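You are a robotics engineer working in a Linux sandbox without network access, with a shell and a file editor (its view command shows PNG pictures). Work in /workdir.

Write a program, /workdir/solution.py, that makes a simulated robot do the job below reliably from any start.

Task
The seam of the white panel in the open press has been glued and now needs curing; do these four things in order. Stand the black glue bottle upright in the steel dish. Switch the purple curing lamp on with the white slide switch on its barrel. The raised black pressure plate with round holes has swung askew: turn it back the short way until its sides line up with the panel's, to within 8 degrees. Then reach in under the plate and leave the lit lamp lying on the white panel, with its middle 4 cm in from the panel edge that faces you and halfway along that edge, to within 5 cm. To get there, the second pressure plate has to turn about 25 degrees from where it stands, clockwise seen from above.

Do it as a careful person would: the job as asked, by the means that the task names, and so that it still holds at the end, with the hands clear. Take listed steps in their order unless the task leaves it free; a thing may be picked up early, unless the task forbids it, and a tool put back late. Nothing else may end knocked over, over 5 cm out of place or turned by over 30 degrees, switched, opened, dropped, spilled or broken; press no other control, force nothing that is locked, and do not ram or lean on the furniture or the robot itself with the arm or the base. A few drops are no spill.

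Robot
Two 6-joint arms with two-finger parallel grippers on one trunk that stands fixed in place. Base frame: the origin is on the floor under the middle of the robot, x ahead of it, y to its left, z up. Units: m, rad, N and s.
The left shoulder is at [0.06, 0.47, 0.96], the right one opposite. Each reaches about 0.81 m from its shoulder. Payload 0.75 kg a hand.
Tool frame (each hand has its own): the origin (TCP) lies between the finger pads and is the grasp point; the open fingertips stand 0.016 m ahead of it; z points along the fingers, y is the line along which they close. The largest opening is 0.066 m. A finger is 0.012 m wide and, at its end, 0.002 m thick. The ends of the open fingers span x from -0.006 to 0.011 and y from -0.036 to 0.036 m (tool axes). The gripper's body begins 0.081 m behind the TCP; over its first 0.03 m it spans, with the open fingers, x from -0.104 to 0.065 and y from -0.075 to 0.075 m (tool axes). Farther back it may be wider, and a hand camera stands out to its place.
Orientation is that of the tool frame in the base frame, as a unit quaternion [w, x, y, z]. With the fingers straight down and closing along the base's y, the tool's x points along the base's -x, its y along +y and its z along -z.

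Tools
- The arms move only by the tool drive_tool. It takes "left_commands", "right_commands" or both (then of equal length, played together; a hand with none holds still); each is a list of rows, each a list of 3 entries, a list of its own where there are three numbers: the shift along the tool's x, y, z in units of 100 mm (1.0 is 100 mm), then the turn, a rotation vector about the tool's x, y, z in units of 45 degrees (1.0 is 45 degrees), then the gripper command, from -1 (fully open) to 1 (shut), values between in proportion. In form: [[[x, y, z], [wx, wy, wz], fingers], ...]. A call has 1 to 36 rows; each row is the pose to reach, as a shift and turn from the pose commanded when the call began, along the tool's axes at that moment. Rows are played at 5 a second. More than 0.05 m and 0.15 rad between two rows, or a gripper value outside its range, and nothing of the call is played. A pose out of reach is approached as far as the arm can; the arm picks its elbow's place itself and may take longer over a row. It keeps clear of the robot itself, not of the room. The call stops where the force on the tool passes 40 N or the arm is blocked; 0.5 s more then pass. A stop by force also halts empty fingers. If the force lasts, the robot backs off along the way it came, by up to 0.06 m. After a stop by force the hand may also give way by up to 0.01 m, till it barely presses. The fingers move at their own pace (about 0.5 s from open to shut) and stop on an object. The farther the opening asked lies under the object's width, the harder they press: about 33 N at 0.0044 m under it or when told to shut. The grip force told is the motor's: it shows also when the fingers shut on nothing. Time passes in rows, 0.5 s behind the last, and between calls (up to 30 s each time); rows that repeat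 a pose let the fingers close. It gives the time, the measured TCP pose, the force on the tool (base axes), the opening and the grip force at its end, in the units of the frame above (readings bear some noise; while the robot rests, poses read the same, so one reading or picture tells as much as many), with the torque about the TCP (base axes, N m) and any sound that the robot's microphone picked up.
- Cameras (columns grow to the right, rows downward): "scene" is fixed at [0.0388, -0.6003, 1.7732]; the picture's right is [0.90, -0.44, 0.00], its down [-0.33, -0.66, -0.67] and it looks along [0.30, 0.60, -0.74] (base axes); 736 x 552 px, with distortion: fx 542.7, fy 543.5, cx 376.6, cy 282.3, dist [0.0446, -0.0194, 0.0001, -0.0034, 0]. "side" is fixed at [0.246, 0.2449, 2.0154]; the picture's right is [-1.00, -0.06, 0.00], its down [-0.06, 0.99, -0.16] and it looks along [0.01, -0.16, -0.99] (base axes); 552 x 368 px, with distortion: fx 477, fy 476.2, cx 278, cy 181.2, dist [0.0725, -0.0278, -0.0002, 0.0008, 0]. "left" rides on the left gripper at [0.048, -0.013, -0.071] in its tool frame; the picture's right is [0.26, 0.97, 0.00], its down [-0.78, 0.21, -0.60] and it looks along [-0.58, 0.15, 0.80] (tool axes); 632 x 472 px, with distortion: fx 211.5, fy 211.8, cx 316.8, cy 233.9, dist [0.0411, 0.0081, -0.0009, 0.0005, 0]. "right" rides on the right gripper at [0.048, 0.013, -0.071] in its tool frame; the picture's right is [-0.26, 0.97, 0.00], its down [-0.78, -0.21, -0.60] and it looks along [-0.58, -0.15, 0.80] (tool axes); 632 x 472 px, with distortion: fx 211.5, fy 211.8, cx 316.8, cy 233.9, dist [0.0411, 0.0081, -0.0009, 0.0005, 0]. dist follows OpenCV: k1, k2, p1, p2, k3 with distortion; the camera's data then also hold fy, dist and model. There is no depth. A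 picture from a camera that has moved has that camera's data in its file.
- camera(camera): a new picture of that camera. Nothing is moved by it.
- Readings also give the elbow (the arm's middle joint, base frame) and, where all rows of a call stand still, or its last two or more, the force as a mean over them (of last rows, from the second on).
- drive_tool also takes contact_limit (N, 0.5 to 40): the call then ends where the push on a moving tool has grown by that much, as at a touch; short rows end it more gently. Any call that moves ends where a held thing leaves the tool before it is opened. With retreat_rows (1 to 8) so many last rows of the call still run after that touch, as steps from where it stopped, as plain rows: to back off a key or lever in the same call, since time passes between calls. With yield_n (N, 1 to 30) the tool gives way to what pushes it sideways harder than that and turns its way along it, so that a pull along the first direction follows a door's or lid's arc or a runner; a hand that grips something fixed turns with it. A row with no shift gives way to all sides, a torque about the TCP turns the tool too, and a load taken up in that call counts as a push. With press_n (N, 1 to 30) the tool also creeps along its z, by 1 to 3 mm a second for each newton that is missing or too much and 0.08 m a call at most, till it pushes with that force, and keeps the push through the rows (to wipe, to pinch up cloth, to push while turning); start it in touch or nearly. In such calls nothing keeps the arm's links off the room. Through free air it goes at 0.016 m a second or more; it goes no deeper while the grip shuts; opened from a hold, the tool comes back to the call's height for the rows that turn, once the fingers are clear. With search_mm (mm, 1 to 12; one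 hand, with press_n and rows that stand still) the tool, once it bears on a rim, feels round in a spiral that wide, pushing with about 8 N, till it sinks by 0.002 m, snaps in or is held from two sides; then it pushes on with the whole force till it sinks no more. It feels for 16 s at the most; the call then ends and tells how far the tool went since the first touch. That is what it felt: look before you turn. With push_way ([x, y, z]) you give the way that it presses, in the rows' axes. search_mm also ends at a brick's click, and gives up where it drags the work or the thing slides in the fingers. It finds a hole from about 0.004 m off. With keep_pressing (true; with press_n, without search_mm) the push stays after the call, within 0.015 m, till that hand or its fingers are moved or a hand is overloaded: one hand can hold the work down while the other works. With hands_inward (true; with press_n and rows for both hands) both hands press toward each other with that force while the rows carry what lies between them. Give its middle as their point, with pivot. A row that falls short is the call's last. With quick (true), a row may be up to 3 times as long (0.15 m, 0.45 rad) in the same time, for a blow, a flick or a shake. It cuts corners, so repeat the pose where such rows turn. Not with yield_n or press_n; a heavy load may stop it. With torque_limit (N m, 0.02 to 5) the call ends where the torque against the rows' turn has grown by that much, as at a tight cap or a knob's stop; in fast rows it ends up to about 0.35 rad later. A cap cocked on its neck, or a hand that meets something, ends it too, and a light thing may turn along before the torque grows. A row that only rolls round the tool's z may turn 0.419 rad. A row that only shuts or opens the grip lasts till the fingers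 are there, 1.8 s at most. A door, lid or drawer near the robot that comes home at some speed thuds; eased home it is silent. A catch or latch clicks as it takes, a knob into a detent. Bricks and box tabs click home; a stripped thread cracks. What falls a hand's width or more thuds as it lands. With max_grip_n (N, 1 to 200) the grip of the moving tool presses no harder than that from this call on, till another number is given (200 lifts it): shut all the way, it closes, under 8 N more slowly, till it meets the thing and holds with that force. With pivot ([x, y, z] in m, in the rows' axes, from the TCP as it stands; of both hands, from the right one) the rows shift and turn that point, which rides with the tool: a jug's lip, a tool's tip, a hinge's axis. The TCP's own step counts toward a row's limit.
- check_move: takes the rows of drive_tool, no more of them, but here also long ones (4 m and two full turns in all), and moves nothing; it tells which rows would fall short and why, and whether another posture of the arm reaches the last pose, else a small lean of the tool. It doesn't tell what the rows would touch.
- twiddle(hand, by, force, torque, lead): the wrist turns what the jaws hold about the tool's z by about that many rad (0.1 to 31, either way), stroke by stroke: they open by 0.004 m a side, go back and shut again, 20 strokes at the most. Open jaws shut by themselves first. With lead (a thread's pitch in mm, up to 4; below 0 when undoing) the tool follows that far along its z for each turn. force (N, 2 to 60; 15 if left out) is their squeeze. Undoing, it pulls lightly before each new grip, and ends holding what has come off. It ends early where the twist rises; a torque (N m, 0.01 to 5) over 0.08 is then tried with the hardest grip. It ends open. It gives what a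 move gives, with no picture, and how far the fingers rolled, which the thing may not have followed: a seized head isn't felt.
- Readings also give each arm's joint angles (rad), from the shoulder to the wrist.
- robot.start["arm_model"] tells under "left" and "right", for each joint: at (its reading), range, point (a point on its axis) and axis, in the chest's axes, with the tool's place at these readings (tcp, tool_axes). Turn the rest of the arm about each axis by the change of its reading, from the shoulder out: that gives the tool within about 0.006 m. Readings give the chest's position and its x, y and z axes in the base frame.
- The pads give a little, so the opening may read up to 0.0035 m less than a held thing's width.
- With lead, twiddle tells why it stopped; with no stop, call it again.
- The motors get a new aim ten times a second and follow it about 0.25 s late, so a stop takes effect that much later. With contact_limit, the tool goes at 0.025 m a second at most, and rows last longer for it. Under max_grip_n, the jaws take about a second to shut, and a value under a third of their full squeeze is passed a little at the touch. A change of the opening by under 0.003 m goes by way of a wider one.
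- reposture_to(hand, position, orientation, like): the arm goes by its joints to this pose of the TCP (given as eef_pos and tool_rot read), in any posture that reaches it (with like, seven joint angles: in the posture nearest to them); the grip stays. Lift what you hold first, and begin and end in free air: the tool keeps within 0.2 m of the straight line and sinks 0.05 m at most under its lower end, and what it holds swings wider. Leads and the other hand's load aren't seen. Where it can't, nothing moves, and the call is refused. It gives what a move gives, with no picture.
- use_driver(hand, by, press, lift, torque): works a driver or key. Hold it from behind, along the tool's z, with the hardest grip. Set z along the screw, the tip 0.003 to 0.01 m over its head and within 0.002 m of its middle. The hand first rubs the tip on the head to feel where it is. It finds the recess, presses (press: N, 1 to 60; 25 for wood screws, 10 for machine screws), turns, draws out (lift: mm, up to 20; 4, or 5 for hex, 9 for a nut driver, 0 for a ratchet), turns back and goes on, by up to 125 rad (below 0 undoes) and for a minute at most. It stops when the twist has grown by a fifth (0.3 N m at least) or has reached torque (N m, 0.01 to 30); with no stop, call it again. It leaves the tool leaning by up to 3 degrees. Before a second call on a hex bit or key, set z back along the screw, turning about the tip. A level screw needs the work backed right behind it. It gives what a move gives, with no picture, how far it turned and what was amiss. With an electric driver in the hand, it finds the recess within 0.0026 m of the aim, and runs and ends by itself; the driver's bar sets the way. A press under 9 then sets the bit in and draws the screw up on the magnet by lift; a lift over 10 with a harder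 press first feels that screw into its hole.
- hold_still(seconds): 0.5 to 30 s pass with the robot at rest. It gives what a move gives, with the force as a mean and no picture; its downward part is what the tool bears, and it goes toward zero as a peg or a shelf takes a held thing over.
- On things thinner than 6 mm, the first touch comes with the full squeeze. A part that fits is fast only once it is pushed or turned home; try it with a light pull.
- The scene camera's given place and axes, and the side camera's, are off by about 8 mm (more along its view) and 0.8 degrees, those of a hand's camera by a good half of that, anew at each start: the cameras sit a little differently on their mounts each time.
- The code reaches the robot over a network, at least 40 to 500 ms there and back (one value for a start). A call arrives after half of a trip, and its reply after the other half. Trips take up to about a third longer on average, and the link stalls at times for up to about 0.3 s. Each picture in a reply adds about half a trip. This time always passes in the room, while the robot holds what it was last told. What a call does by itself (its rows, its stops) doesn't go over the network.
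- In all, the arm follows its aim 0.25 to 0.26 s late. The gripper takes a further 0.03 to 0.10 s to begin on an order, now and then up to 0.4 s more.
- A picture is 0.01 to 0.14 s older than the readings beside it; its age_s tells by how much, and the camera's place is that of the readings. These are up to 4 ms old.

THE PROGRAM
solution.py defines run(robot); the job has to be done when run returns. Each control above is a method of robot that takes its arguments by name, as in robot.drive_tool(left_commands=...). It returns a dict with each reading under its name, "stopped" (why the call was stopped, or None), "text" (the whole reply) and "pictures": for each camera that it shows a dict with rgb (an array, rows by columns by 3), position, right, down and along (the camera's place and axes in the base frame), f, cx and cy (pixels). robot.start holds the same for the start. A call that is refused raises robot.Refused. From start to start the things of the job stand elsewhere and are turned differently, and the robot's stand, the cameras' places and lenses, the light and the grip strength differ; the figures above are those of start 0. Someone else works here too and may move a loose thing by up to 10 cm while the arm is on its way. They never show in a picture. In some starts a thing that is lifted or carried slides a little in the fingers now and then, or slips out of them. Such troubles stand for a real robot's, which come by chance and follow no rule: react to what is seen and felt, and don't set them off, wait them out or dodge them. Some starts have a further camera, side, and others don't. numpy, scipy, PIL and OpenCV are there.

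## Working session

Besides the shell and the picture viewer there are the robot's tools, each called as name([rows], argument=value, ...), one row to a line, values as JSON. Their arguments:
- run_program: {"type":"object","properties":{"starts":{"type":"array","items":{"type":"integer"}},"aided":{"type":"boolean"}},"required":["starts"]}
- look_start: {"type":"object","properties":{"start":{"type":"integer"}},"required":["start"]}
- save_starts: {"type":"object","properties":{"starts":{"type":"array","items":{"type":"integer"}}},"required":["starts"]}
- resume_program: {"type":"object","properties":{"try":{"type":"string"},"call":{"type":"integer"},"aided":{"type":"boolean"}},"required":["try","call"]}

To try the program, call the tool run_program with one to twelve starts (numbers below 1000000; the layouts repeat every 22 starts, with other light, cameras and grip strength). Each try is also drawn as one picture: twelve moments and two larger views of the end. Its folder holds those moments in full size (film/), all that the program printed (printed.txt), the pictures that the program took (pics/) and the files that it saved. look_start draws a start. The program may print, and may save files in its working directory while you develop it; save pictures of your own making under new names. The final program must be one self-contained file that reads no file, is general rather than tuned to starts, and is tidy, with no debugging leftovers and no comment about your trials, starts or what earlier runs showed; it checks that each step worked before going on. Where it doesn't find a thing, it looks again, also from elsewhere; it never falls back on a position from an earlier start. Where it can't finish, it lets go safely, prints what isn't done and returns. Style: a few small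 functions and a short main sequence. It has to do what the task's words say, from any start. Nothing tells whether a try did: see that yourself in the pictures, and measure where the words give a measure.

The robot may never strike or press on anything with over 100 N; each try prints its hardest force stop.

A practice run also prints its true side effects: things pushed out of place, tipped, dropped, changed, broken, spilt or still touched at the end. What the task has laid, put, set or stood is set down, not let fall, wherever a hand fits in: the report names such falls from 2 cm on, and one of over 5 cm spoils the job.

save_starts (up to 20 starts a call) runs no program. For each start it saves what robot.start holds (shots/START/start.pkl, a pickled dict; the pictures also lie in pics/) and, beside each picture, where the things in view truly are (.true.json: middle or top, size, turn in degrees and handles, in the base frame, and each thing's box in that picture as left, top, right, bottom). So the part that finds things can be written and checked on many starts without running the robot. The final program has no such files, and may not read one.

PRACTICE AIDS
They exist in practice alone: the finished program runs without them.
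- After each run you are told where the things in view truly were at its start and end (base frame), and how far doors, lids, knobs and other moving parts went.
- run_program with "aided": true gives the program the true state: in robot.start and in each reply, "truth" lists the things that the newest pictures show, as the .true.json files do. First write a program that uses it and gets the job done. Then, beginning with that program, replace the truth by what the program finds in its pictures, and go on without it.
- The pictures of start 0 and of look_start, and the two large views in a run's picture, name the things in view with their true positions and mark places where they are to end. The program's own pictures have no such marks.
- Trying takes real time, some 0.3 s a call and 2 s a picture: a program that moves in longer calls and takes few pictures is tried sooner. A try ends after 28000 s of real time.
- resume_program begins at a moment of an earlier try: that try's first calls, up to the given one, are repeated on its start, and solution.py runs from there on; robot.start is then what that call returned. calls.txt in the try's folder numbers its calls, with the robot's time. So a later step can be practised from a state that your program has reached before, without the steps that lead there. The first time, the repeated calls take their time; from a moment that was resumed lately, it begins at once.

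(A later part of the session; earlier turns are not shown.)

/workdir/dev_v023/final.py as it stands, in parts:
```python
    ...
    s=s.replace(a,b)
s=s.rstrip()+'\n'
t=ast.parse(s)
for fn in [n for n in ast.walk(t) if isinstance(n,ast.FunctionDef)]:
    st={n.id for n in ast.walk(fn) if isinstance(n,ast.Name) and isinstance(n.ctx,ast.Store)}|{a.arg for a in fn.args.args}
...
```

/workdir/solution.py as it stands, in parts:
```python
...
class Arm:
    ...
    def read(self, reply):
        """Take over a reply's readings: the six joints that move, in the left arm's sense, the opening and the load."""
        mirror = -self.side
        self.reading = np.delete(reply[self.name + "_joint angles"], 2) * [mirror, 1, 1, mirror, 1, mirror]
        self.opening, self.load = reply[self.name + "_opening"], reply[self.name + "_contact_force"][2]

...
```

```bash
cd /workdir/dev && python final.py && awk 'length>120 {print FILENAME": "FNR": "length}' ../solution.py; sed -n 1,400p ../solution.py
```

```text
never used {'run'}
1600 lines, longest 120
"""Put the glue bottle in the dish, light the lamp, square the plate, lay the lamp on the panel.

The workplace is modelled as convex bodies. Their outlines are fitted to the camera pictures to
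find the things and the true pose of each hand, and the same bodies keep the moves clear.
"""
import itertools
from contextlib import suppress

import cv2
import numpy as np
from scipy.linalg import block_diag
from scipy.signal import fftconvolve
from scipy.sparse.csgraph import dijkstra
from scipy.spatial import ConvexHull
from scipy.spatial.distance import cdist
from scipy.spatial.transform import Rotation

# ---------------------------------------------------------------- geometry

inv = np.linalg.inv
UP = np.array([0.0, 0.0, 1.0])
BLACK, GREY, WHITE, SHINY, PURPLE, UNKNOWN = 0.0, 0.55, 1.0, -1.0, -2.0, np.nan


def pose(shift=(0, 0, 0), turn=(0, 0, 0)):
    """A 4x4 pose from a shift and a rotation vector."""
    result = np.eye(4)
    result[:3, :3] = cv2.Rodrigues(np.array(turn, float))[0]
    result[:3, 3] = shift
    return result


def small_pose(six):
    return pose(six[:3], six[3:6])


def pose_vector(frame):
    return np.r_[frame[:3, 3], Rotation.from_matrix(frame[:3, :3]).as_rotvec()]


def flat_pose(x, y, z=0.0, yaw=0.0):
    return pose((x, y, z), (0, 0, yaw))


def yaw_of(frame):
    return np.arctan2(frame[1, 0], frame[0, 0])


def apply(frame, points):
    return points @ np.swapaxes(frame[..., :3, :3], -1, -2) + frame[..., None, :3, 3]


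def unit(vectors):
    return vectors / (np.linalg.norm(vectors, axis=-1, keepdims=True) + 1e-12)


def slopes(function, x):
    """The value of a vector function and its numerical Jacobian."""
    value = function(x)
    return value, np.stack([function(x + step) - value for step in 1e-5 * np.eye(len(x))], -1) / 1e-5


def box(xs, ys, zs, radius=0.0):
    """Corners of a box whose upright edges are rounded."""
    angles = np.radians(np.arange(0, 91, 22.5))
    return np.array([(xs[i] + (2 * i - 1) * radius * (np.cos(a) - 1), ys[j] + (2 * j - 1) * radius * (np.sin(a) - 1), z)
                     for i in (0, 1) for j in (0, 1) for a in angles for z in zs])


def square(half, zs, radius):
    return box((-half, half), (-half, half), zs, radius)


def turned(*rings, sides=20):
    """Corners of a body of revolution about z, from (radius, z) rings."""
    angles = np.arange(sides) * 2 * np.pi / sides
    return np.array([(r * np.cos(a), r * np.sin(a), z) for r, z in rings for a in angles])


def thinned(points, cell):
    return points[np.unique(points // cell, axis=0, return_index=True)[1]]


class Body:
    """A rigid union of convex parts, each given as (corners, shade)."""

    def __init__(self, parts, spacing=0.004):
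        self.parts, self.shades = parts, np.array([shade for _, shade in parts])
        self.bounds = [(corners.min(0), corners.max(0)) for corners, _ in parts]
        self.planes, edges = [], []
        for index, (corners, _) in enumerate(parts):
            hull = ConvexHull(corners)
            self.planes.append(np.unique(hull.equations.round(5), axis=0))
            for face, side in np.argwhere(hull.neighbors > np.arange(hull.nsimplex)[:, None]):
                normals = hull.equations[[face, hull.neighbors[face, side]], :3]
                a, b = corners[np.delete(hull.simplices[face], side)]
                count = int(np.ceil(np.linalg.norm(b - a) / spacing))
                if normals[0] @ normals[1] < 0.9999:
                    edges += [np.r_[a + (b - a) * (k + 0.5) / count, unit(b - a), normals.ravel(), index]
                              for k in range(count)]
        self.points, self.tangents, self.normals_a, self.normals_b, part = np.split(np.array(edges), [3, 6, 9, 12], 1)
        self.part = part[:, 0].astype(int)
        all_corners = np.vstack([corners for corners, _ in parts])
        self.skin = np.vstack([thinned(all_corners, 0.004), thinned(self.points, 0.016)])

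    def cast(self, eye, rays):
        """Depth along each ray to the first part hit, and that part's index."""
        depths = []
        for planes in self.planes:
            facing = planes[:, :3] @ rays.T
            reach = -(planes @ np.r_[eye, 1])[:, None] / (facing + 1e-12)
            enter, leave = np.where(facing < 0, reach, 0).max(0), np.where(facing < 0, np.inf, reach).min(0)
            depths.append(np.where(enter < leave, enter, np.inf))
        return np.min(depths, 0), np.argmin(depths, 0)

    def distance(self, points, enough):
        """Distance of each point from the body (a lower bound, capped at `enough`)."""
        result = np.full(len(points), enough)
        x, y, z = points.T.copy()
        for planes, (low, high) in zip(self.planes, self.bounds):
            low, high = low - enough, high + enough
            near = np.flatnonzero((x > low[0]) & (x < high[0]) & (y > low[1]) & (y < high[1])
                                  & (z > low[2]) & (z < high[2]))
            if len(near):
                result[near] = np.minimum(result[near], (planes[:, :3] @ points[near].T + planes[:, 3:]).max(0))
        return result


# ---------------------------------------------------------------- shapes of the workplace and the robot

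TABLE_Z, TABLE_EDGE, PANEL_Z, PANEL_HALF = 0.8, -0.2841, 0.986, 0.1383
DISH_FLOOR, DISH_RIM, CAP_HEIGHT, CAP_WIDTH = 0.014, 0.042, 0.118, 0.026
PLATE_Z, PLATE_HALF, PLATE_TOUCH = 1.1074, 0.1411, 0.1495
SWITCH_OFF, SWITCH_TRAVEL, SWITCH_TOP = 0.008, 0.008, 0.033


def around(corners):
    """A part and its copies a quarter turn apart."""
    return [apply(flat_pose(0, 0, 0, k * np.pi / 2), corners) for k in range(4)]


def lengthwise(corners):
    """A part made about z, laid along the lamp's axis."""
    return apply(pose((0, 0, 0.013), (0, np.pi / 2, 0)), corners)


STAND = Body([(box((-0.24, 0.177), (-0.602, 0.602), (0.772, 0.8364)), BLACK),
              (box((-0.22, -0.16), (-0.04, 0.04), (0.838, 1.9)), UNKNOWN)]
             + [(turned((0.11, 0.8364), (0.07, 0.9), sides=10) + [0.06, y, 0], UNKNOWN) for y in (-0.47, 0.47)], 0.01)

PRESS = Body(
    [(box((TABLE_EDGE, 0.2937), (-0.4217, 0.4431), (0.795, TABLE_Z)), WHITE),
     (box((-0.275, 0.28), (-0.41, 0.43), (0.0, 0.79)), GREY),
     (square(PANEL_HALF, (0.978, PANEL_Z), 0.0224), WHITE),
     (square(0.1587, (0.9594, 0.9764), 0.029), BLACK),
     (box((-0.085, 0.09), (-0.088, 0.092), (TABLE_Z, 0.816)), WHITE),
     (box((-0.0832, 0.085), (-0.082, 0.0912), (0.818, 0.85)), BLACK),
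     (turned((0.095, 0.85), (0.095, 0.9), (0.08, 0.9594)), UNKNOWN),
     (box((-0.1, -0.06), (-0.1, -0.06), (0.81, 0.9)), UNKNOWN),
     (box((-0.045, 0.06), (-0.33, -0.085), (0.81, 0.895)), UNKNOWN),
     (np.r_[box((-0.105, -0.06), (-0.315, -0.255), (0.8, 0.9)),
            box((-0.06, -0.02), (-0.345, -0.29), (0.94, 0.98))], UNKNOWN),
     (np.r_[box((-0.06, -0.02), (-0.345, -0.29), (0.94, 0.98)),
            box((0.08, 0.12), (-0.4, -0.32), (1.0, 1.12))], UNKNOWN),
     (box((0.08, 0.2), (0.365, 0.43), (0.8, 1.2)), UNKNOWN),
     (box((0.08, 0.2), (-0.42, -0.35), (0.8, 1.2)), UNKNOWN),
     (box((0.065, 0.22), (-0.43, 0.48), (1.19, 1.24)), UNKNOWN),
     (square(0.05, (1.118, 1.245), 0.05), UNKNOWN),
     (box((-0.085, 0.2), (-0.09, 0.115), (1.24, 1.8)), UNKNOWN),
     (box((-0.1, -0.015), (0.505, 0.605), (0.0, 1.3)), UNKNOWN),
     (np.array([(x, y, z) for x, z in ((-0.1, 1.325), (-0.035, 1.36), (0.1, 1.11), (0.0, 1.11))
                for y in (0.405, 0.73)]), UNKNOWN)]
    + [(corners, UNKNOWN) for corners in around(box((-0.158, -0.112), (-0.023, 0.023), (0.895, 0.95)))]
    + [(corners, UNKNOWN) for corners in around(box((-0.161, -0.11), (-0.036, 0.036), (0.946, 0.9594)))], 0.006)

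PLATE = Body([(square(PLATE_HALF, (PLATE_Z - 0.01, PLATE_Z + 0.01), 0.0196), BLACK)], 0.006)
SOLID = {PLATE: Body([(square(PLATE_TOUCH, (PLATE_Z - 0.01, PLATE_Z + 0.012), 0.01), UNKNOWN)], 0.02)}

BOTTLE = Body([(turned((0.02, 0), (0.023, 0.003), (0.023, 0.0177), sides=24), BLACK),
               (turned((0.023, 0.0177), (0.023, 0.0705), sides=24), SHINY),
               (turned((0.023, 0.0705), (0.023, 0.0798), (0.02, 0.0874), (0.012, 0.1005), sides=24), BLACK),
               (turned((0.0138, 0.1005), (0.0138, 0.106)), 0.8),
               (turned((0.0138, 0.106), (0.0135, 0.123)), WHITE)], 0.003)

DISH_WALL = turned((0.063, 0), (0.066, 0), (0.071, DISH_RIM), (0.076, DISH_RIM), sides=10).reshape(4, 10, 3)
DISH = Body([(turned((0.066, 0), (0.066, DISH_FLOOR), sides=10), SHINY)]
            + [(DISH_WALL[:, [k - 1, k]].reshape(8, 3), SHINY) for k in range(10)], 0.02)
FILLED = {DISH: Body([(turned((0.066, 0), (0.076, DISH_RIM), sides=10), UNKNOWN)], 0.02)}

BARREL = np.r_[square(0.0128, (-0.0737, 0.0378), 0.005), square(0.0118, [-0.0761], 0.0043),
               square(0.0096, (-0.0771, 0.0406), 0.0027)]
LAMP = Body([(lengthwise(BARREL), PURPLE),
             (lengthwise(turned((0.0105, 0.0406), (0.0105, 0.0674))), 0.8),
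             (lengthwise(turned((0.0102, 0.0674), (0.0078, 0.078))), BLACK),
             (box((-0.0253, -0.0145), (-0.0035, 0.0035), (0.0258, 0.0261)), WHITE),
             (box((-0.0774, -0.0771), (-0.0065, 0.0065), (0.0083, 0.0173)), WHITE)], 0.002)
SWITCH = Body([(box((-0.0062, 0.0062), (-0.0044, 0.0044), (0.026, SWITCH_TOP)), WHITE)], 0.002)

FINGERTIP = np.r_[box((-0.0017, 0.0079), (0, 0.003), [0.016]),
                  [(0.014, 0.0159, -0.014), (0.014, 0.003, -0.014), (-0.0124, 0.003, -0.014), (-0.008, 0.012, -0.014)]]
FINGER_ROOT = np.r_[box((-0.0124, 0.014), (0.001, 0.016), (-0.015, -0.014)),
                    box((-0.022, 0.026), (0.002, 0.036), (-0.05, -0.045)),
                    box((-0.025, 0.02), (0.002, 0.04), (-0.081, -0.08))]
FINGER = Body([(FINGERTIP, BLACK), (FINGER_ROOT, UNKNOWN)], 0.002)
OTHER_FINGER = Body([(corners * [1, -1, 1], shade) for corners, shade in FINGER.parts], 0.002)

PALM = Body([(box((-0.034, 0.034), (-0.075, 0.075), (-0.106, -0.081), 0.015), UNKNOWN),
             (box((-0.028, 0.028), (-0.03, 0.03), (-0.22, -0.106)), UNKNOWN),
             (box((-0.104, -0.028), (-0.023, 0.023), (-0.135, -0.088)), UNKNOWN)], 0.014)
LENS = Body([(box((0.03, 0.065), (-0.028, 0.028), (-0.095, -0.063)), UNKNOWN)], 0.014)
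FOREARM = Body([(box((-0.04, 0.32), (-0.03, 0.03), (-0.03, 0.03)), UNKNOWN)], 0.02)
UPPER_ARM = Body([(np.r_[box((-0.03, 0.03), (-0.03, 0.03), (0.0, 0.01)),
                         box((-0.02, 0.09), (-0.045, 0.045), (0.28, 0.33))], UNKNOWN)], 0.03)


# ---------------------------------------------------------------- vision


class View:
    """An undistorted picture with its camera's pose.

    `layers` stacks its brightness on an image that is dark where the picture is purple.
    """

    def __init__(self, picture):
        fx, fy = picture["f"], picture.get("fy", picture["f"])
        lens = np.array([[fx, 0, picture["cx"]], [0, fy, picture["cy"]], [0, 0, 1]])
        distortion = np.array(picture.get("dist", np.zeros(5)), float)
        self.size = picture["rgb"].shape[1::-1]
        self.lens = cv2.getOptimalNewCameraMatrix(lens, distortion, self.size, 0)[0]
        rgb = cv2.undistort(np.ascontiguousarray(picture["rgb"]), lens, distortion, None, self.lens).astype(np.float32)
        self.rgb = rgb / np.percentile(rgb.reshape(-1, 3), 96, axis=0).astype(np.float32)
        self.grey = cv2.GaussianBlur(np.sqrt(self.rgb.mean(2)), (0, 0), 0.7)
        red, green, blue = cv2.split(cv2.GaussianBlur(self.rgb, (0, 0), 1))
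        self.purple = ((blue > 1.35 * green + 0.02) & (red > 0.85 * green)).astype(np.float32)
        self.layers = np.vstack([self.grey, 1.5 * np.minimum(green - blue, 0.03)])
        self.pose = np.eye(4)
        self.pose[:3] = np.c_[picture["right"], picture["down"], picture["along"], picture["position"]]
        self.gradients = {}

    def pixels(self, points):
        """Pixels of points given in the camera's frame."""
        return (points @ self.lens[:2].T) / np.maximum(points[..., 2:], 1e-3)

    def rays(self, pixels):
        return np.c_[pixels, np.ones(len(pixels))] @ inv(self.lens).T

    def shows(self, pixels, border=3):
        return ((pixels > border) & (pixels < np.subtract(self.size, border + 1))).all(-1)

    def gradient(self, blur):
        """Gradient of the layers at a scale, its length saturating at 1."""
        if blur not in self.gradients:
            smooth = cv2.GaussianBlur(self.layers, (0, 0), blur)
            raw = np.dstack([cv2.Sobel(smooth, -1, 1, 0), cv2.Sobel(smooth, -1, 0, 1)]) * blur * 0.3
            self.gradients[blur] = raw / np.sqrt((raw ** 2).sum(2, keepdims=True) + 0.01)
        return self.gradients[blur]


def sample(image, pixels):
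    """Image values at a two-dimensional array of pixels."""
    return cv2.remap(image, pixels.astype(np.float32), None, cv2.INTER_LINEAR)


def first_hits(scene, rays):
    """Depth, shade and identity of what camera rays meet in a list of (body, pose in the camera's frame)."""
    depth, shade, label = np.full(len(rays), np.inf), np.full(len(rays), GREY), np.full(len(rays), -1)
    for index, (body, frame) in enumerate(scene):
        reach, part = body.cast(inv(frame)[:3, 3], rays @ frame[:3, :3])
        nearer = reach < depth
        depth[nearer], shade[nearer] = reach[nearer], body.shades[part[nearer]]
        label[nearer] = 100 * index + part[nearer]
    return depth, shade, label


def outline(view, scene, used):
    """Visible silhouette points of the first `used` bodies: body index, point, picture normal, contrast, layer."""
    found = []
    for index, (body, frame) in enumerate(scene[:used]):
        to_eye = inv(frame)[:3, 3] - body.points
        rim = (body.normals_a * to_eye).sum(1) * (body.normals_b * to_eye).sum(1) < 0
        points = apply(frame, body.points)
        pixels = view.pixels(points)
        keep = np.flatnonzero(rim & view.shows(pixels) & (points[:, 2] > 0.01) & ~np.isnan(body.shades[body.part]))
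        keep = keep[np.unique(np.c_[pixels[keep] // 4, body.part[keep]], axis=0, return_index=True)[1]]
        along, out = (view.pixels(points[keep] + 1e-4 * way[keep] @ frame[:3, :3].T) - pixels[keep]
                      for way in (body.tangents, body.normals_a + body.normals_b))
        normals = unit(along[:, ::-1] * [1, -1])
        normals *= np.sign((normals * out).sum(1))[:, None]
        found.append((np.full(len(keep), index), body.points[keep], normals, pixels[keep], points[keep, 2],
                      100 * index + body.part[keep]))
    owner, points, normals, pixels, depth, label = map(np.concatenate, zip(*found))
    _, inner, seen = first_hits(scene, view.rays(pixels - 0.3 * normals))
    behind, outer, _ = first_hits(scene, view.rays(pixels + 2 * normals))
    tinted = (inner == PURPLE) != (outer == PURPLE)
    shiny = ((inner == SHINY) | (outer == SHINY)) & ~tinted
    distinct = tinted | ~np.isnan(outer) & (shiny | (abs(outer - inner) > 0.3))
    contrast = np.where(shiny, 0, np.sign(np.nan_to_num(outer) - inner))
    keep = (seen == label) & (behind > depth - 0.02) & distinct
    return owner[keep], points[keep], normals[keep], contrast[keep], tinted[keep]


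class Match:
    """The outline that a parametrised scene shows in one view; `layout(x)` lists (body, pose in the camera's frame)."""

    def __init__(self, view, layout, used, x):
        self.view = view
        owner, points, self.normals, self.contrast, layer = outline(view, layout(x), used)

        def placed(values):
            frames = np.array([frame for _, frame in layout(values)[:used]])[owner]
            return np.einsum("nij,nj->ni", frames[:, :3, :3], points) + frames[:, :3, 3]

        self.pixels, self.motion = slopes(lambda values: view.pixels(placed(values)), x)
        self.tolerance = 1 + 0.0005 * view.lens[0, 0] / placed(x)[:, 2]
        self.pixels[:, 1] += layer * view.size[1]
        self.across = np.einsum("ni,nij->nj", self.normals, self.motion)

    def scores(self, steps, blur):
        """How well the outline lies on the picture's edges after each of many parameter steps."""
        some = slice(None, None, 1 + len(self.pixels) // 200)
        moved = self.pixels[some] + (steps @ self.motion[some].reshape(-1, steps.shape[1]).T).reshape(len(steps), -1, 2)
        rise = np.einsum("kni,ni->kn", sample(self.view.gradient(blur), moved), self.normals[some].astype(np.float32))
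        return (np.where(self.contrast[some] == 0, rise, np.maximum(rise * self.contrast[some], 0)) ** 2).sum(1)

    def edges(self, step, reach):
        """Offset of the best edge along each normal within `reach` pixels, and its strength from 0 to 1."""
        offsets = np.arange(-reach - 1, reach + 1.1, 0.5)
        line = (self.pixels + self.motion @ step)[:, None] + offsets[:, None] * self.normals[:, None]
        sideways = self.normals[:, None, ::-1] * [1.5, -1.5]
        profile = sum(sample(self.view.layers, line + k * sideways) for k in (-1, 0, 1)) / 3
        rise, offsets = profile[:, 4:] - profile[:, :-4], offsets[2:-2]
        rise = np.where(self.contrast[:, None] == 0, abs(rise), rise * self.contrast[:, None])
        peaks = (rise[:, 1:-1] >= np.maximum(rise[:, :-2], rise[:, 2:])) * rise[:, 1:-1]
        best = np.argmax(peaks * np.exp(-0.5 * (offsets[1:-1] / reach) ** 2), 1)
        before, peak, after = (rise[np.arange(len(best)), best + k] for k in (0, 1, 2))
        between = np.clip(0.5 * (before - after) / np.minimum(before - 2 * peak + after, -1e-6), -1, 1)
        return offsets[best + 1] + 0.5 * between, np.clip((peaks[np.arange(len(best)), best] - 0.015) / 0.04, 0, 1)


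def rough_fit(match, spread, effort=60):
    """Random search for the parameter step that lays the outline on the picture; gives step and score."""
    if len(match.pixels) < 8:
        return np.zeros(len(spread)), 0.0
    random, root = np.random.default_rng(0), np.linalg.cholesky(spread)
    tries = random.normal(size=(100 * effort, len(spread))) * 1.2
    for blur, scatter in ((4, 0.3), (2.5, 0.15), (1.5, 0.07), (1.5, 0)):
        scores = match.scores(tries @ root.T, blur) - 0.5 * (tries ** 2).sum(1)
        best = tries[np.argsort(-scores)[:effort]]
        tries = np.vstack([best, np.repeat(best, 30, 0) + random.normal(size=(30 * effort, len(spread))) * scatter])
    return root @ best[0], scores.max()


def fine_fit(view, layout, used, x, prior, spread, reaches=(6, 4, 3)):
    """Robust least-squares fit of a scene's parameters to the edges in a view.

    Gives the parameters, their covariance, and the number and share of outline points found on an edge.
    A point on a shiny part, whose edge need not show, counts half when it is missed.
    """
    for reach in reaches:
        match, step = Match(view, layout, used, x), np.zeros(len(x))
        if not len(match.pixels):
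            return x, spread, 0, 0.0
        for _ in range(3):
            offsets, strength = match.edges(step, reach)
            weighted = match.across.T * strength / (1 + (3 * offsets / reach) ** 2) ** 2 / (0.6 * reach) ** 2
            information = weighted @ match.across + inv(spread)
            step += np.linalg.solve(information, weighted @ offsets + inv(spread) @ (prior - x - step))
        x = x + step
    found = strength * (abs(offsets) < match.tolerance)
    return x, inv(information), found.sum(), found.sum() / np.where(match.contrast, 1, 0.5 + found / 2).sum()


def search_fit(view, layout, used, prior, spread, effort=60):
    """A rough search, a narrower one and the fine fit."""
    x = prior
    for scale in (1, 1 / 9):
        x = x + rough_fit(Match(view, layout, used, x), spread * scale, effort)[0]
    return fine_fit(view, layout, used, x, prior, spread, (6, 4, 3, 3))

# ---------------------------------------------------------------- kinematics

SHOULDER, UPPER, FORE, HAND = np.array([0.06, 0.47, 0.96]), np.array([0.05955, 0.0, 0.3]), 0.3, 0.2
TOOL_AXES = pose(turn=(0, np.pi / 2, 0))
LOWEST, HIGHEST = np.array([-2.6, -1.8, 0.55, -3.03, 0.1, -3.03]), np.array([2.6, 1.2, 2.95, 3.03, 2.17, 3.03])
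HOME = np.array([-0.5, -0.45, 1.7, 0.0, 1.75, 0.0])


def spin(axis, angles):
    """Poses that turn about a coordinate axis."""
    i, j = (axis + 1) % 3, (axis + 2) % 3
    result = np.tile(np.eye(4), np.shape(angles) + (1, 1))
    result[..., i, i] = result[..., j, j] = np.cos(angles)
    result[..., j, i], result[..., i, j] = np.sin(angles), -np.sin(angles)
    return result


def aim(point, yaw, pitch, roll=0.0):
    """Tool poses from the fingers' heading, their dip below the horizontal and their roll."""
    result = spin(2, yaw) @ spin(1, pitch) @ spin(0, roll) @ TOOL_AXES
```

```bash
cd /workdir/dev && cat p6_find.py; sed -n 275,290p p7_task.py; sed -n 18,60p p4_kin.py
```

```text
# ---------------------------------------------------------------- finding things

PLATE_ASKEW, CONVINCING = np.radians(25), 28


def choices(*values):
    """Every combination of the values, one array for each list."""
    return np.array(list(itertools.product(*values)), float).T


def fit_press(view, hiders, skew):
    """Search a picture for the press: quality of the fit, pose in the base frame, turn of the plate.

    `skew` is the angle by which the camera's stated axes are likely to be off.
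    """
    still = seen_from(view.pose, [item for item in hiders if item[0] is not LENS])
    spread = np.diag([0.025, 0.025, 0.015, 0.04, 0.006, 0.006, 0.009, skew, skew, skew]) ** 2

    def layout(x):
        base = small_pose(x[4:]) @ inv(view.pose)
        press = base @ flat_pose(x[0], x[1], 0, x[2])
        return [(PRESS, press), (PLATE, press @ spin(2, x[3])), (STAND, base)] + still

    tried, fits = [], []
    for ahead, left in choices(np.arange(0.45, 0.72, 0.065), np.arange(-0.33, 0.3, 0.065)).T:
        anchor = np.r_[ahead, left, 0, PLATE_ASKEW, np.zeros(6)]
        step, score = rough_fit(Match(view, layout, 2, anchor), spread, 8)
        tried.append((score, anchor + step))
    for _, x in sorted(tried, key=lambda item: -item[0])[:4]:
        prior = np.r_[x[:2], 0, PLATE_ASKEW, np.zeros(6)]
        x, left_open, _, _ = fine_fit(view, layout, 2, x, prior, spread, (10, 8, 6, 4))
        x += rough_fit(Match(view, layout, 3, x), left_open)[0]
        x, _, found, share = fine_fit(view, layout, 3, x, prior, spread)
        fits.append((found * (share - 0.4), flat_pose(x[0], x[1], 0, x[2]), x[3]))
    return max(fits, key=lambda fit: fit[0])


def locate(view, body, frame, leeway, scene, inner=np.eye(4)):
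    """Fit a body that sits at `inner` in a frame whose likely error along and about its axes is `leeway`.

    Gives the body's pose and the evidence for it: outline points on edges less those that miss.
    """
    start, others = inv(view.pose) @ frame, seen_from(view.pose, scene)

    def layout(x):
        return [(body, start @ small_pose(x) @ inner)] + others

    x, _, found, share = search_fit(view, layout, 1, np.zeros(6), np.diag(leeway) ** 2, 25)
    return frame @ small_pose(x) @ inner, found * (2 - 1 / max(share, 0.1))


def shades(view, image, body, frame, scene):
    """The median of an image over each part of a body in a view; NaN for the parts it does not show."""
    scene = seen_from(view.pose, [(body, frame)] + scene)
    pixels = view.pixels(apply(scene[0][1], body.skin))
    corners = np.clip([pixels.min(0), pixels.max(0)], 0, np.subtract(view.size, 1))
    pixels = np.random.default_rng(0).uniform(*corners, (2000, 2))
    label, values = first_hits(scene, view.rays(pixels))[2], sample(image, pixels[None])[0]
    by_part = [values[label == part] for part in range(len(body.parts))]
    return [np.median(some) if len(some) > 8 else np.nan for some in by_part]


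def flat_poses(xs, ys, height, yaws):
    x, y, yaw = choices(xs, ys, yaws)
    frames = spin(2, yaw)
    frames[:, :3, 3] = np.c_[x, y, np.full(len(x), height)]
    return frames


def headings(count):
    return np.arange(count) * 2 * np.pi / count


def table_lattice(pitch, turns):
    """Poses all over the free part of the table."""
    frames = flat_poses(np.arange(-0.27, 0.12, pitch), np.arange(-0.4, 0.44, pitch), TABLE_Z, headings(turns))
    return frames[PRESS.distance(frames[:, :3, 3] + 0.04 * UP, AMPLE) > 0.01]


def levelled(frame, height):
    return flat_pose(frame[0, 3], frame[1, 3], height, yaw_of(frame))


def find_dish(view, scene, last, _):
    """The dish's pose from a vote of fine edges along its rim and floor circles, or None."""
    x, y = np.mgrid[-0.36:0.2:0.002, -0.48:0.52:0.002]
    ring = np.add.outer(np.arange(-44, 45), 1j * np.arange(-44, 45)) * 0.002
    detail, votes, shown = view.grey - cv2.GaussianBlur(view.grey, (0, 0), 3), 0, 0
    for radius, height in ((0.073, DISH_RIM), (0.063, DISH_FLOOR)):
        points = apply(inv(view.pose), np.dstack([x, y, np.full(x.shape, TABLE_Z + height)]))
        coarse = points[2::4, 2::4]
        free = first_hits(seen_from(view.pose, scene), coarse.reshape(-1, 3))[0].reshape(coarse.shape[:2]) > 1
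        free = cv2.resize(cv2.erode(np.float32(free & view.shows(view.pixels(coarse))), None), x.shape[::-1])
        top = sample(detail, view.pixels(points))
        slope = (cv2.Sobel(top, -1, 0, 1) + 1j * cv2.Sobel(top, -1, 1, 0)) / 8
        weight = np.exp(-((abs(ring) - radius) / 0.002) ** 2)
        weight /= weight.sum()
        edges = free * slope ** 2 / (abs(slope) ** 2 + 1e-4)
        votes += fftconvolve(edges, weight * np.exp(-2j * np.angle(ring)), "same").real
        shown += fftconvolve(free, weight / 2, "same")
    votes *= ((x > -0.28) & (abs(y - 0.01) < 0.43)) / np.sqrt(np.maximum(shown, 0.2))
    best = np.argmax(votes)
    frame = flat_pose(x.flat[best], y.flat[best], TABLE_Z)
    debug("dish", votes.flat[best], frame[:2, 3], shown.flat[best])
    return frame if votes.flat[best] > (0.56 if as_before(frame, last) else 0.68) else None


def as_before(frame, last, within=0.015):
    return last is not None and np.linalg.norm((frame - last)[:3, 3]) < within


def tipped(x, z, slope):
    """The pose of a bottle that rests on its foot's edge at (x, 0, z), its axis rising along x at a slope."""
    return pose((x, 0, z), (0, np.pi / 2 - slope, 0)) @ pose((-0.023, 0, 0))


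def bottle_searches(scene):
    """Lattices of spots with the way the bottle may rest at them: standing, lying, or leaning on the dish's rim."""
    standing, fallen = [(table_lattice(0.04, 1), np.eye(4))], [(table_lattice(0.04, 12), tipped(-0.06, 0, 0))]
    if DISH in dict(scene):
        spots = dict(scene)[DISH] @ spin(2, headings(16))
        standing.append((spots[::4], pose((0.02, 0, DISH_FLOOR))))
        leaning = (-0.06, 0), (-0.035, 0.22), (-0.005, 0.38), (0.022, 0.56), (0.04, 0.78)
        fallen += [(spots, tipped(x, DISH_FLOOR, slope)) for x, slope in leaning]
        fallen += [(spots, tipped(-0.076 - DISH_RIM / np.tan(slope), 0, slope)) for slope in (0.55, 0.8, 1.05)]
    return standing, fallen


def bottle_guesses(view, scene, searches):
    """The poses from some lattices at which the bottle's outline best lies on the picture's edges."""
    def nudge(x):
        return flat_pose(x[0], x[1], 0, x[2])

    others, tried = seen_from(view.pose, scene), []
    for frames, inner in searches:
        middles = apply(inv(view.pose) @ frames @ inner, 0.06 * UP)[:, 0]
        for frame in frames[view.shows(view.pixels(middles), -20) & (first_hits(others, middles)[0] > 0.9)]:
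            start = inv(view.pose) @ frame
            match = Match(view, lambda x: [(BOTTLE, start @ nudge(x) @ inner)] + others, 1, np.zeros(3))
            step, score = rough_fit(match, np.diag([0.018, 0.018, 0.12]) ** 2, 4)
            tried.append((score / (min(len(match.pixels), 200) + 30), frame @ nudge(step) @ inner))
    return [frame for _, frame in sorted(tried, key=lambda item: -item[0])[:7]]


def unspun(bottle):
    """A bottle's pose without its turn about its own axis."""
    foot, axis = bottle[:3, 3], bottle[:3, 2]
    if axis[2] > 0.97:
        return pose(foot)
    return flat_pose(*foot, np.arctan2(axis[1], axis[0])) @ spin(1, np.arccos(axis[2]))


def find_bottle(view, scene, last, widely):
    """The bottle's pose, near where it last was or else anywhere on the table, or None."""
    def best_of(guesses):
        fits = [(None, 1.5 * CONVINCING)]
        for guess in guesses:
            centre, upright = pose(apply(guess, 0.06 * UP)[0]), guess[2, 2] > 0.97
            leeway = (0.007, 0.007, 0.003, 0.02, 0.02, 0.02) if upright else (0.007, 0.007, 0.004, 0.06, 0.06, 0.09)
            frame, evidence = locate(view, BOTTLE, centre, leeway, scene, inv(centre) @ guess)
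            foot, _, shoulder, _, cap = shades(view, view.grey, BOTTLE, frame, scene)
            if shoulder < 0.65 and (foot < 0.72 if np.isnan(cap) else cap > shoulder + 0.12):
                fits.append((unspun(frame), evidence + 8 * upright + 16 * as_before(frame, last)))
        debug("bottle", len(guesses), sorted(round(fit[1]) for fit in fits[1:])[::-1])
        return max(fits, key=lambda fit: fit[1])[0]

    found = None if last is None else best_of([last])
    for searches in bottle_searches(scene) if widely else []:
        if found is None:
            found = best_of(bottle_guesses(view, scene, searches))
    return found


def purple_share(view, frames):
    """How much of the lamp's barrel would show purple at each pose, less the purple beyond its ends."""
    along = np.r_[np.linspace(-0.07, 0.035, 12), -0.095, 0.06]
    points = apply(inv(view.pose) @ frames, np.c_[along, 0 * along, 0 * along + 0.013])
    return sample(view.purple, view.pixels(points)) @ np.r_[np.full(12, 1 / 12), -0.15, -0.15]


def switch_slide(view, lamp, scene):
    """How far the switch is slid, from 0 to 1, by where white shows on the purple barrel; NaN if it is hidden."""
    ends = [seen_from(view.pose, [(SWITCH, lamp @ flat_pose(SWITCH_OFF + slide, 0)), (LAMP, lamp)] + scene)
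            for slide in (0, SWITCH_TRAVEL)]
    corners = view.pixels(np.vstack([apply(end[0][1], SWITCH.skin) for end in ends]))
    pixels = np.random.default_rng(0).uniform(corners.min(0), corners.max(0), (1500, 2))
    off, on = (first_hits(end, view.rays(pixels))[2] for end in ends)
    telling = (np.minimum(off, on) == 0) & (np.maximum(off, on) == 100) & view.shows(pixels)
    if telling.mean() * np.ptp(corners, axis=0).prod() < 100:
        return np.nan
    return ((sample(view.purple, pixels[None])[0] < 0.5) == (on == 0))[telling].mean()


def lamp_roll(view, lamp, scene):
    """The quarter turns about its length that bring the lamp's switch to the top; None if the view does not tell.

    A top face without the switch is either the side with the bright lettering or the one with the dark vents.
    """
    face = choices(np.arange(-0.04, 0.023, 0.001), np.arange(-0.003, 0.004, 0.001), [0.026]).T
    marked, plain, switch = face[:, 0] < -0.02, abs(face[:, 0] + 0.007) < 0.006, face[:, 0] > 0
    points = apply(inv(view.pose) @ lamp, face)
    pixels = view.pixels(points)
    purple, grey = (sample(image, pixels[None])[0] for image in (view.purple, view.grey))
    shown = view.shows(pixels) & (first_hits(seen_from(view.pose, scene), points)[0] > 0.98)
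    if not shown.all() or purple.mean() < 0.2:
        return None
    return 0 if purple[switch].mean() < 0.85 else np.sign(grey[marked].mean() - grey[plain].mean())


def find_lamp(view, scene, last, widely):
    """The lamp's pose, near where it last was or else anywhere on the table or the panel, or None."""
    def best_of(guesses):
        fits = []
        for guess in guesses:
            for end in (np.eye(4), flat_pose(-0.0365, 0, 0, np.pi)):
                frame, evidence = locate(view, LAMP, guess @ end, (0.008, 0.008, 0.004, 0.015, 0.015, 0.08), scene)
                if shades(view, view.purple, LAMP, frame, scene)[0] > 0.5:
                    fits.append((levelled(frame, frame[2, 3]), evidence + 16 * as_before(frame, last)))
        debug("lamp", sorted(round(fit[1]) for fit in fits)[::-1])
        frame, evidence = max(fits, key=lambda fit: fit[1], default=(None, 0))
        rivals = [rival + 12 for other, rival in fits if other[:3, 0] @ frame[:3, 0] < 0]
        return frame if evidence > max(rivals + [CONVINCING]) else None

    found = None if last is None else best_of([levelled(last, PANEL_Z if last[2, 3] > 0.9 else TABLE_Z)])
    across = np.arange(-0.14, 0.14, 0.012)
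    for frames in (table_lattice(0.012, 30), flat_poses(across, across, PANEL_Z, headings(30))) if widely else []:
        if found is None:
            shares = np.concatenate([purple_share(view, some) for some in np.array_split(frames, 4)])
            found = best_of([frames[index] for index in np.argsort(-shares)[:4] if shares[index] > 0.4])
    return found


def find_plate(view, scene, last, _):
    """The pressure plate's pose, or None."""
    frame, evidence = locate(view, PLATE, last, (0.0015, 0.0015, 0.0015, 0.003, 0.003, 0.12), scene)
    debug("plate", evidence, frame)
    return spin(2, yaw_of(frame)) if evidence > 40 else None


def touch_down(arm, goal, hover):
    """Lower the held body by feel from above a pose; says whether it rests at about that pose."""
    tool = goal @ inv(arm.held[1])
    arm.settle(raised(tool, hover), 0.004)
    eased = arm.press_down(tool, 5, 0.02)
    if eased is not None:
        arm.drive([eased])
        observe(arm)
        frame = arm.tool() @ arm.held[1]
        if frame[2, 3] < goal[2, 3] + 0.015 and frame[:3, 2] @ goal[:3, 2] > 0.985:
            return True
    arm.glide(raised(tool, hover))
    return False


def aim(point, yaw, pitch, roll=0.0):
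    """Tool poses from the fingers' heading, their dip below the horizontal and their roll."""
    result = spin(2, yaw) @ spin(1, pitch) @ spin(0, roll) @ TOOL_AXES
    result = result + np.zeros(np.shape(point)[:-1] + (4, 4))
    result[..., :3, 3] = point
    return result


def links(joints):
    """Poses of upper arm, forearm and tool in the shoulder's frame."""
    waist, shoulder, elbow, twist, wrist, roll = np.moveaxis(joints, -1, 0)
    upper = spin(2, waist) @ spin(1, shoulder)
    fore = upper @ pose(UPPER) @ spin(1, elbow - np.pi / 2)
    hand = fore @ pose((FORE, 0, 0)) @ spin(0, twist) @ spin(1, wrist) @ spin(0, roll)
    return upper, fore, hand @ pose((HAND, 0, 0)) @ TOOL_AXES


def solve(tool):
    """Joints for tool poses in the shoulder's frame; NaN where out of reach."""
    x, y, z = np.moveaxis(tool[..., :3, 3] - HAND * tool[..., :3, 2], -1, 0)
    waist, out, length = np.arctan2(y, x), np.hypot(x, y), np.linalg.norm(UPPER)
    span = np.hypot(out, z)
    cosine = (length ** 2 + span ** 2 - FORE ** 2) / (2 * length * span)
    lean = np.arctan2(out, z) - np.arccos(np.where(cosine < 1, cosine, np.nan))
    dip = np.arctan2(length * np.cos(lean) - z, out - length * np.sin(lean))
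    shoulder = lean - np.arctan2(UPPER[0], UPPER[2])
    rest = spin(1, -dip) @ spin(2, -waist) @ tool @ TOOL_AXES.T
    return np.stack([waist, shoulder, dip - shoulder + np.pi / 2, np.arctan2(rest[..., 1, 0], -rest[..., 2, 0]),
                     np.arccos(rest[..., 0, 0].clip(-1, 1)), np.arctan2(rest[..., 0, 1], rest[..., 0, 2])], -1)


def hand_parts(opening):
    """The bodies of a hand with their poses in the tool's frame, the two fingers first."""
    return [(FINGER, pose((0, opening / 2, 0))), (OTHER_FINGER, pose((0, -opening / 2, 0))),
            (PALM, np.eye(4)), (LENS, np.eye(4))]
```

```bash
cd /workdir/dev && python - <<'E'
import re
s=open('final.py').read()
if 'section' not in s:
    s=s.replace("s=s.rstrip()+'\\n'\n","s=re.sub(r'\\n{2,}(# -{20,} (?!geometry))',r'\\n\\n\\n\\1',s) # section spacing\ns=s.rstrip()+'\\n'\n")
    open('final.py','w').write(s)
E
python final.py && grep -n -B3 -A2 "^# -----" ../solution.py | cut -c1-110 | head -80; python -m pyflakes ../solution.py 2>&1 | head; python -m pycodestyle --max-line-length=120 ../solution.py 2>&1 | head; grep -n -i "debug\|open(\|pickle\|truth\|print(" ../solution.py; grep -n "#" ../solution.py | grep -v "# -----"
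```

```text
never used {'run'}
1602 lines, longest 120
15-from scipy.spatial.distance import cdist
16-from scipy.spatial.transform import Rotation
17-
18:# ---------------------------------------------------------------- geometry
19-
20-inv = np.linalg.inv
--
126-        return result
127-
128-
129:# ---------------------------------------------------------------- shapes of the workplace and the robot
130-
131-TABLE_Z, TABLE_EDGE, PANEL_Z, PANEL_HALF = 0.8, -0.2841, 0.986, 0.1383
--
213-                         box((-0.02, 0.09), (-0.045, 0.045), (0.28, 0.33))], UNKNOWN)], 0.03)
214-
215-
216:# ---------------------------------------------------------------- vision
217-
218-
--
379-    return fine_fit(view, layout, used, x, prior, spread, (6, 4, 3, 3))
380-
381-
382:# ---------------------------------------------------------------- kinematics
383-
384-SHOULDER, UPPER, FORE, HAND = np.array([0.06, 0.47, 0.96]), np.array([0.05955, 0.0, 0.3]), 0.3, 0.2
--
433-            (PALM, np.eye(4)), (LENS, np.eye(4))]
434-
435-
436:# ---------------------------------------------------------------- the arms
437-
438-OPEN, AMPLE, WIDTHS = 0.066, 0.03, {BOTTLE: 0.045, LAMP: 0.024}
--
766-            self.go(home)
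767-
768-
769:# ---------------------------------------------------------------- finding things
770-
771-PLATE_ASKEW, CONVINCING = np.radians(25), 28
--
1001-    return spin(2, yaw_of(frame)) if evidence > 40 else None
1002-
1003-
1004:# ---------------------------------------------------------------- looking around
1005-
1006-FINDERS = {LAMP: find_lamp, DISH: find_dish, BOTTLE: find_bottle, PLATE: find_plate}
--
1133-    return min(arms, key=lambda arm: np.linalg.norm(arm.shoulder[:2, 3] - places[body][:2, 3]))
1134-
1135-
1136:# ---------------------------------------------------------------- picking up and putting down
1137-
1138-
--
1315-    return bool(plan)
1316-
1317-
1318:# ---------------------------------------------------------------- the four steps
1319-
1320-LAMP_GOAL = np.array([-PANEL_HALF + 0.04, 0.0])
--
1497-            and np.linalg.norm(places[LAMP][:2, 3] - LAMP_GOAL) < 0.035)
1498-
1499-
1500:# ---------------------------------------------------------------- setting up, recovering, the main seque
1501-
1502-FIXED = ("scene", "side")
python3.13: No module named pyflakes
python3.13: No module named pycodestyle
1575:            print(f"Setback: {setback}.")
1596:            print("Not done:", "; ".join(step for step, _, done in STEPS if step == name or not done(places)))
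444:# In the order tried: the margin kept, the number of random waypoints, and how freely a held thing may sway.
1017:        self.set_down = set()  # bodies that last left a hand on purpose
1018:        self.lit = False  # whether the lamp's switch has been seen on, and not doubted since
1019:        self.roll = 0  # quarter turns that would bring the lamp's switch to the top
```

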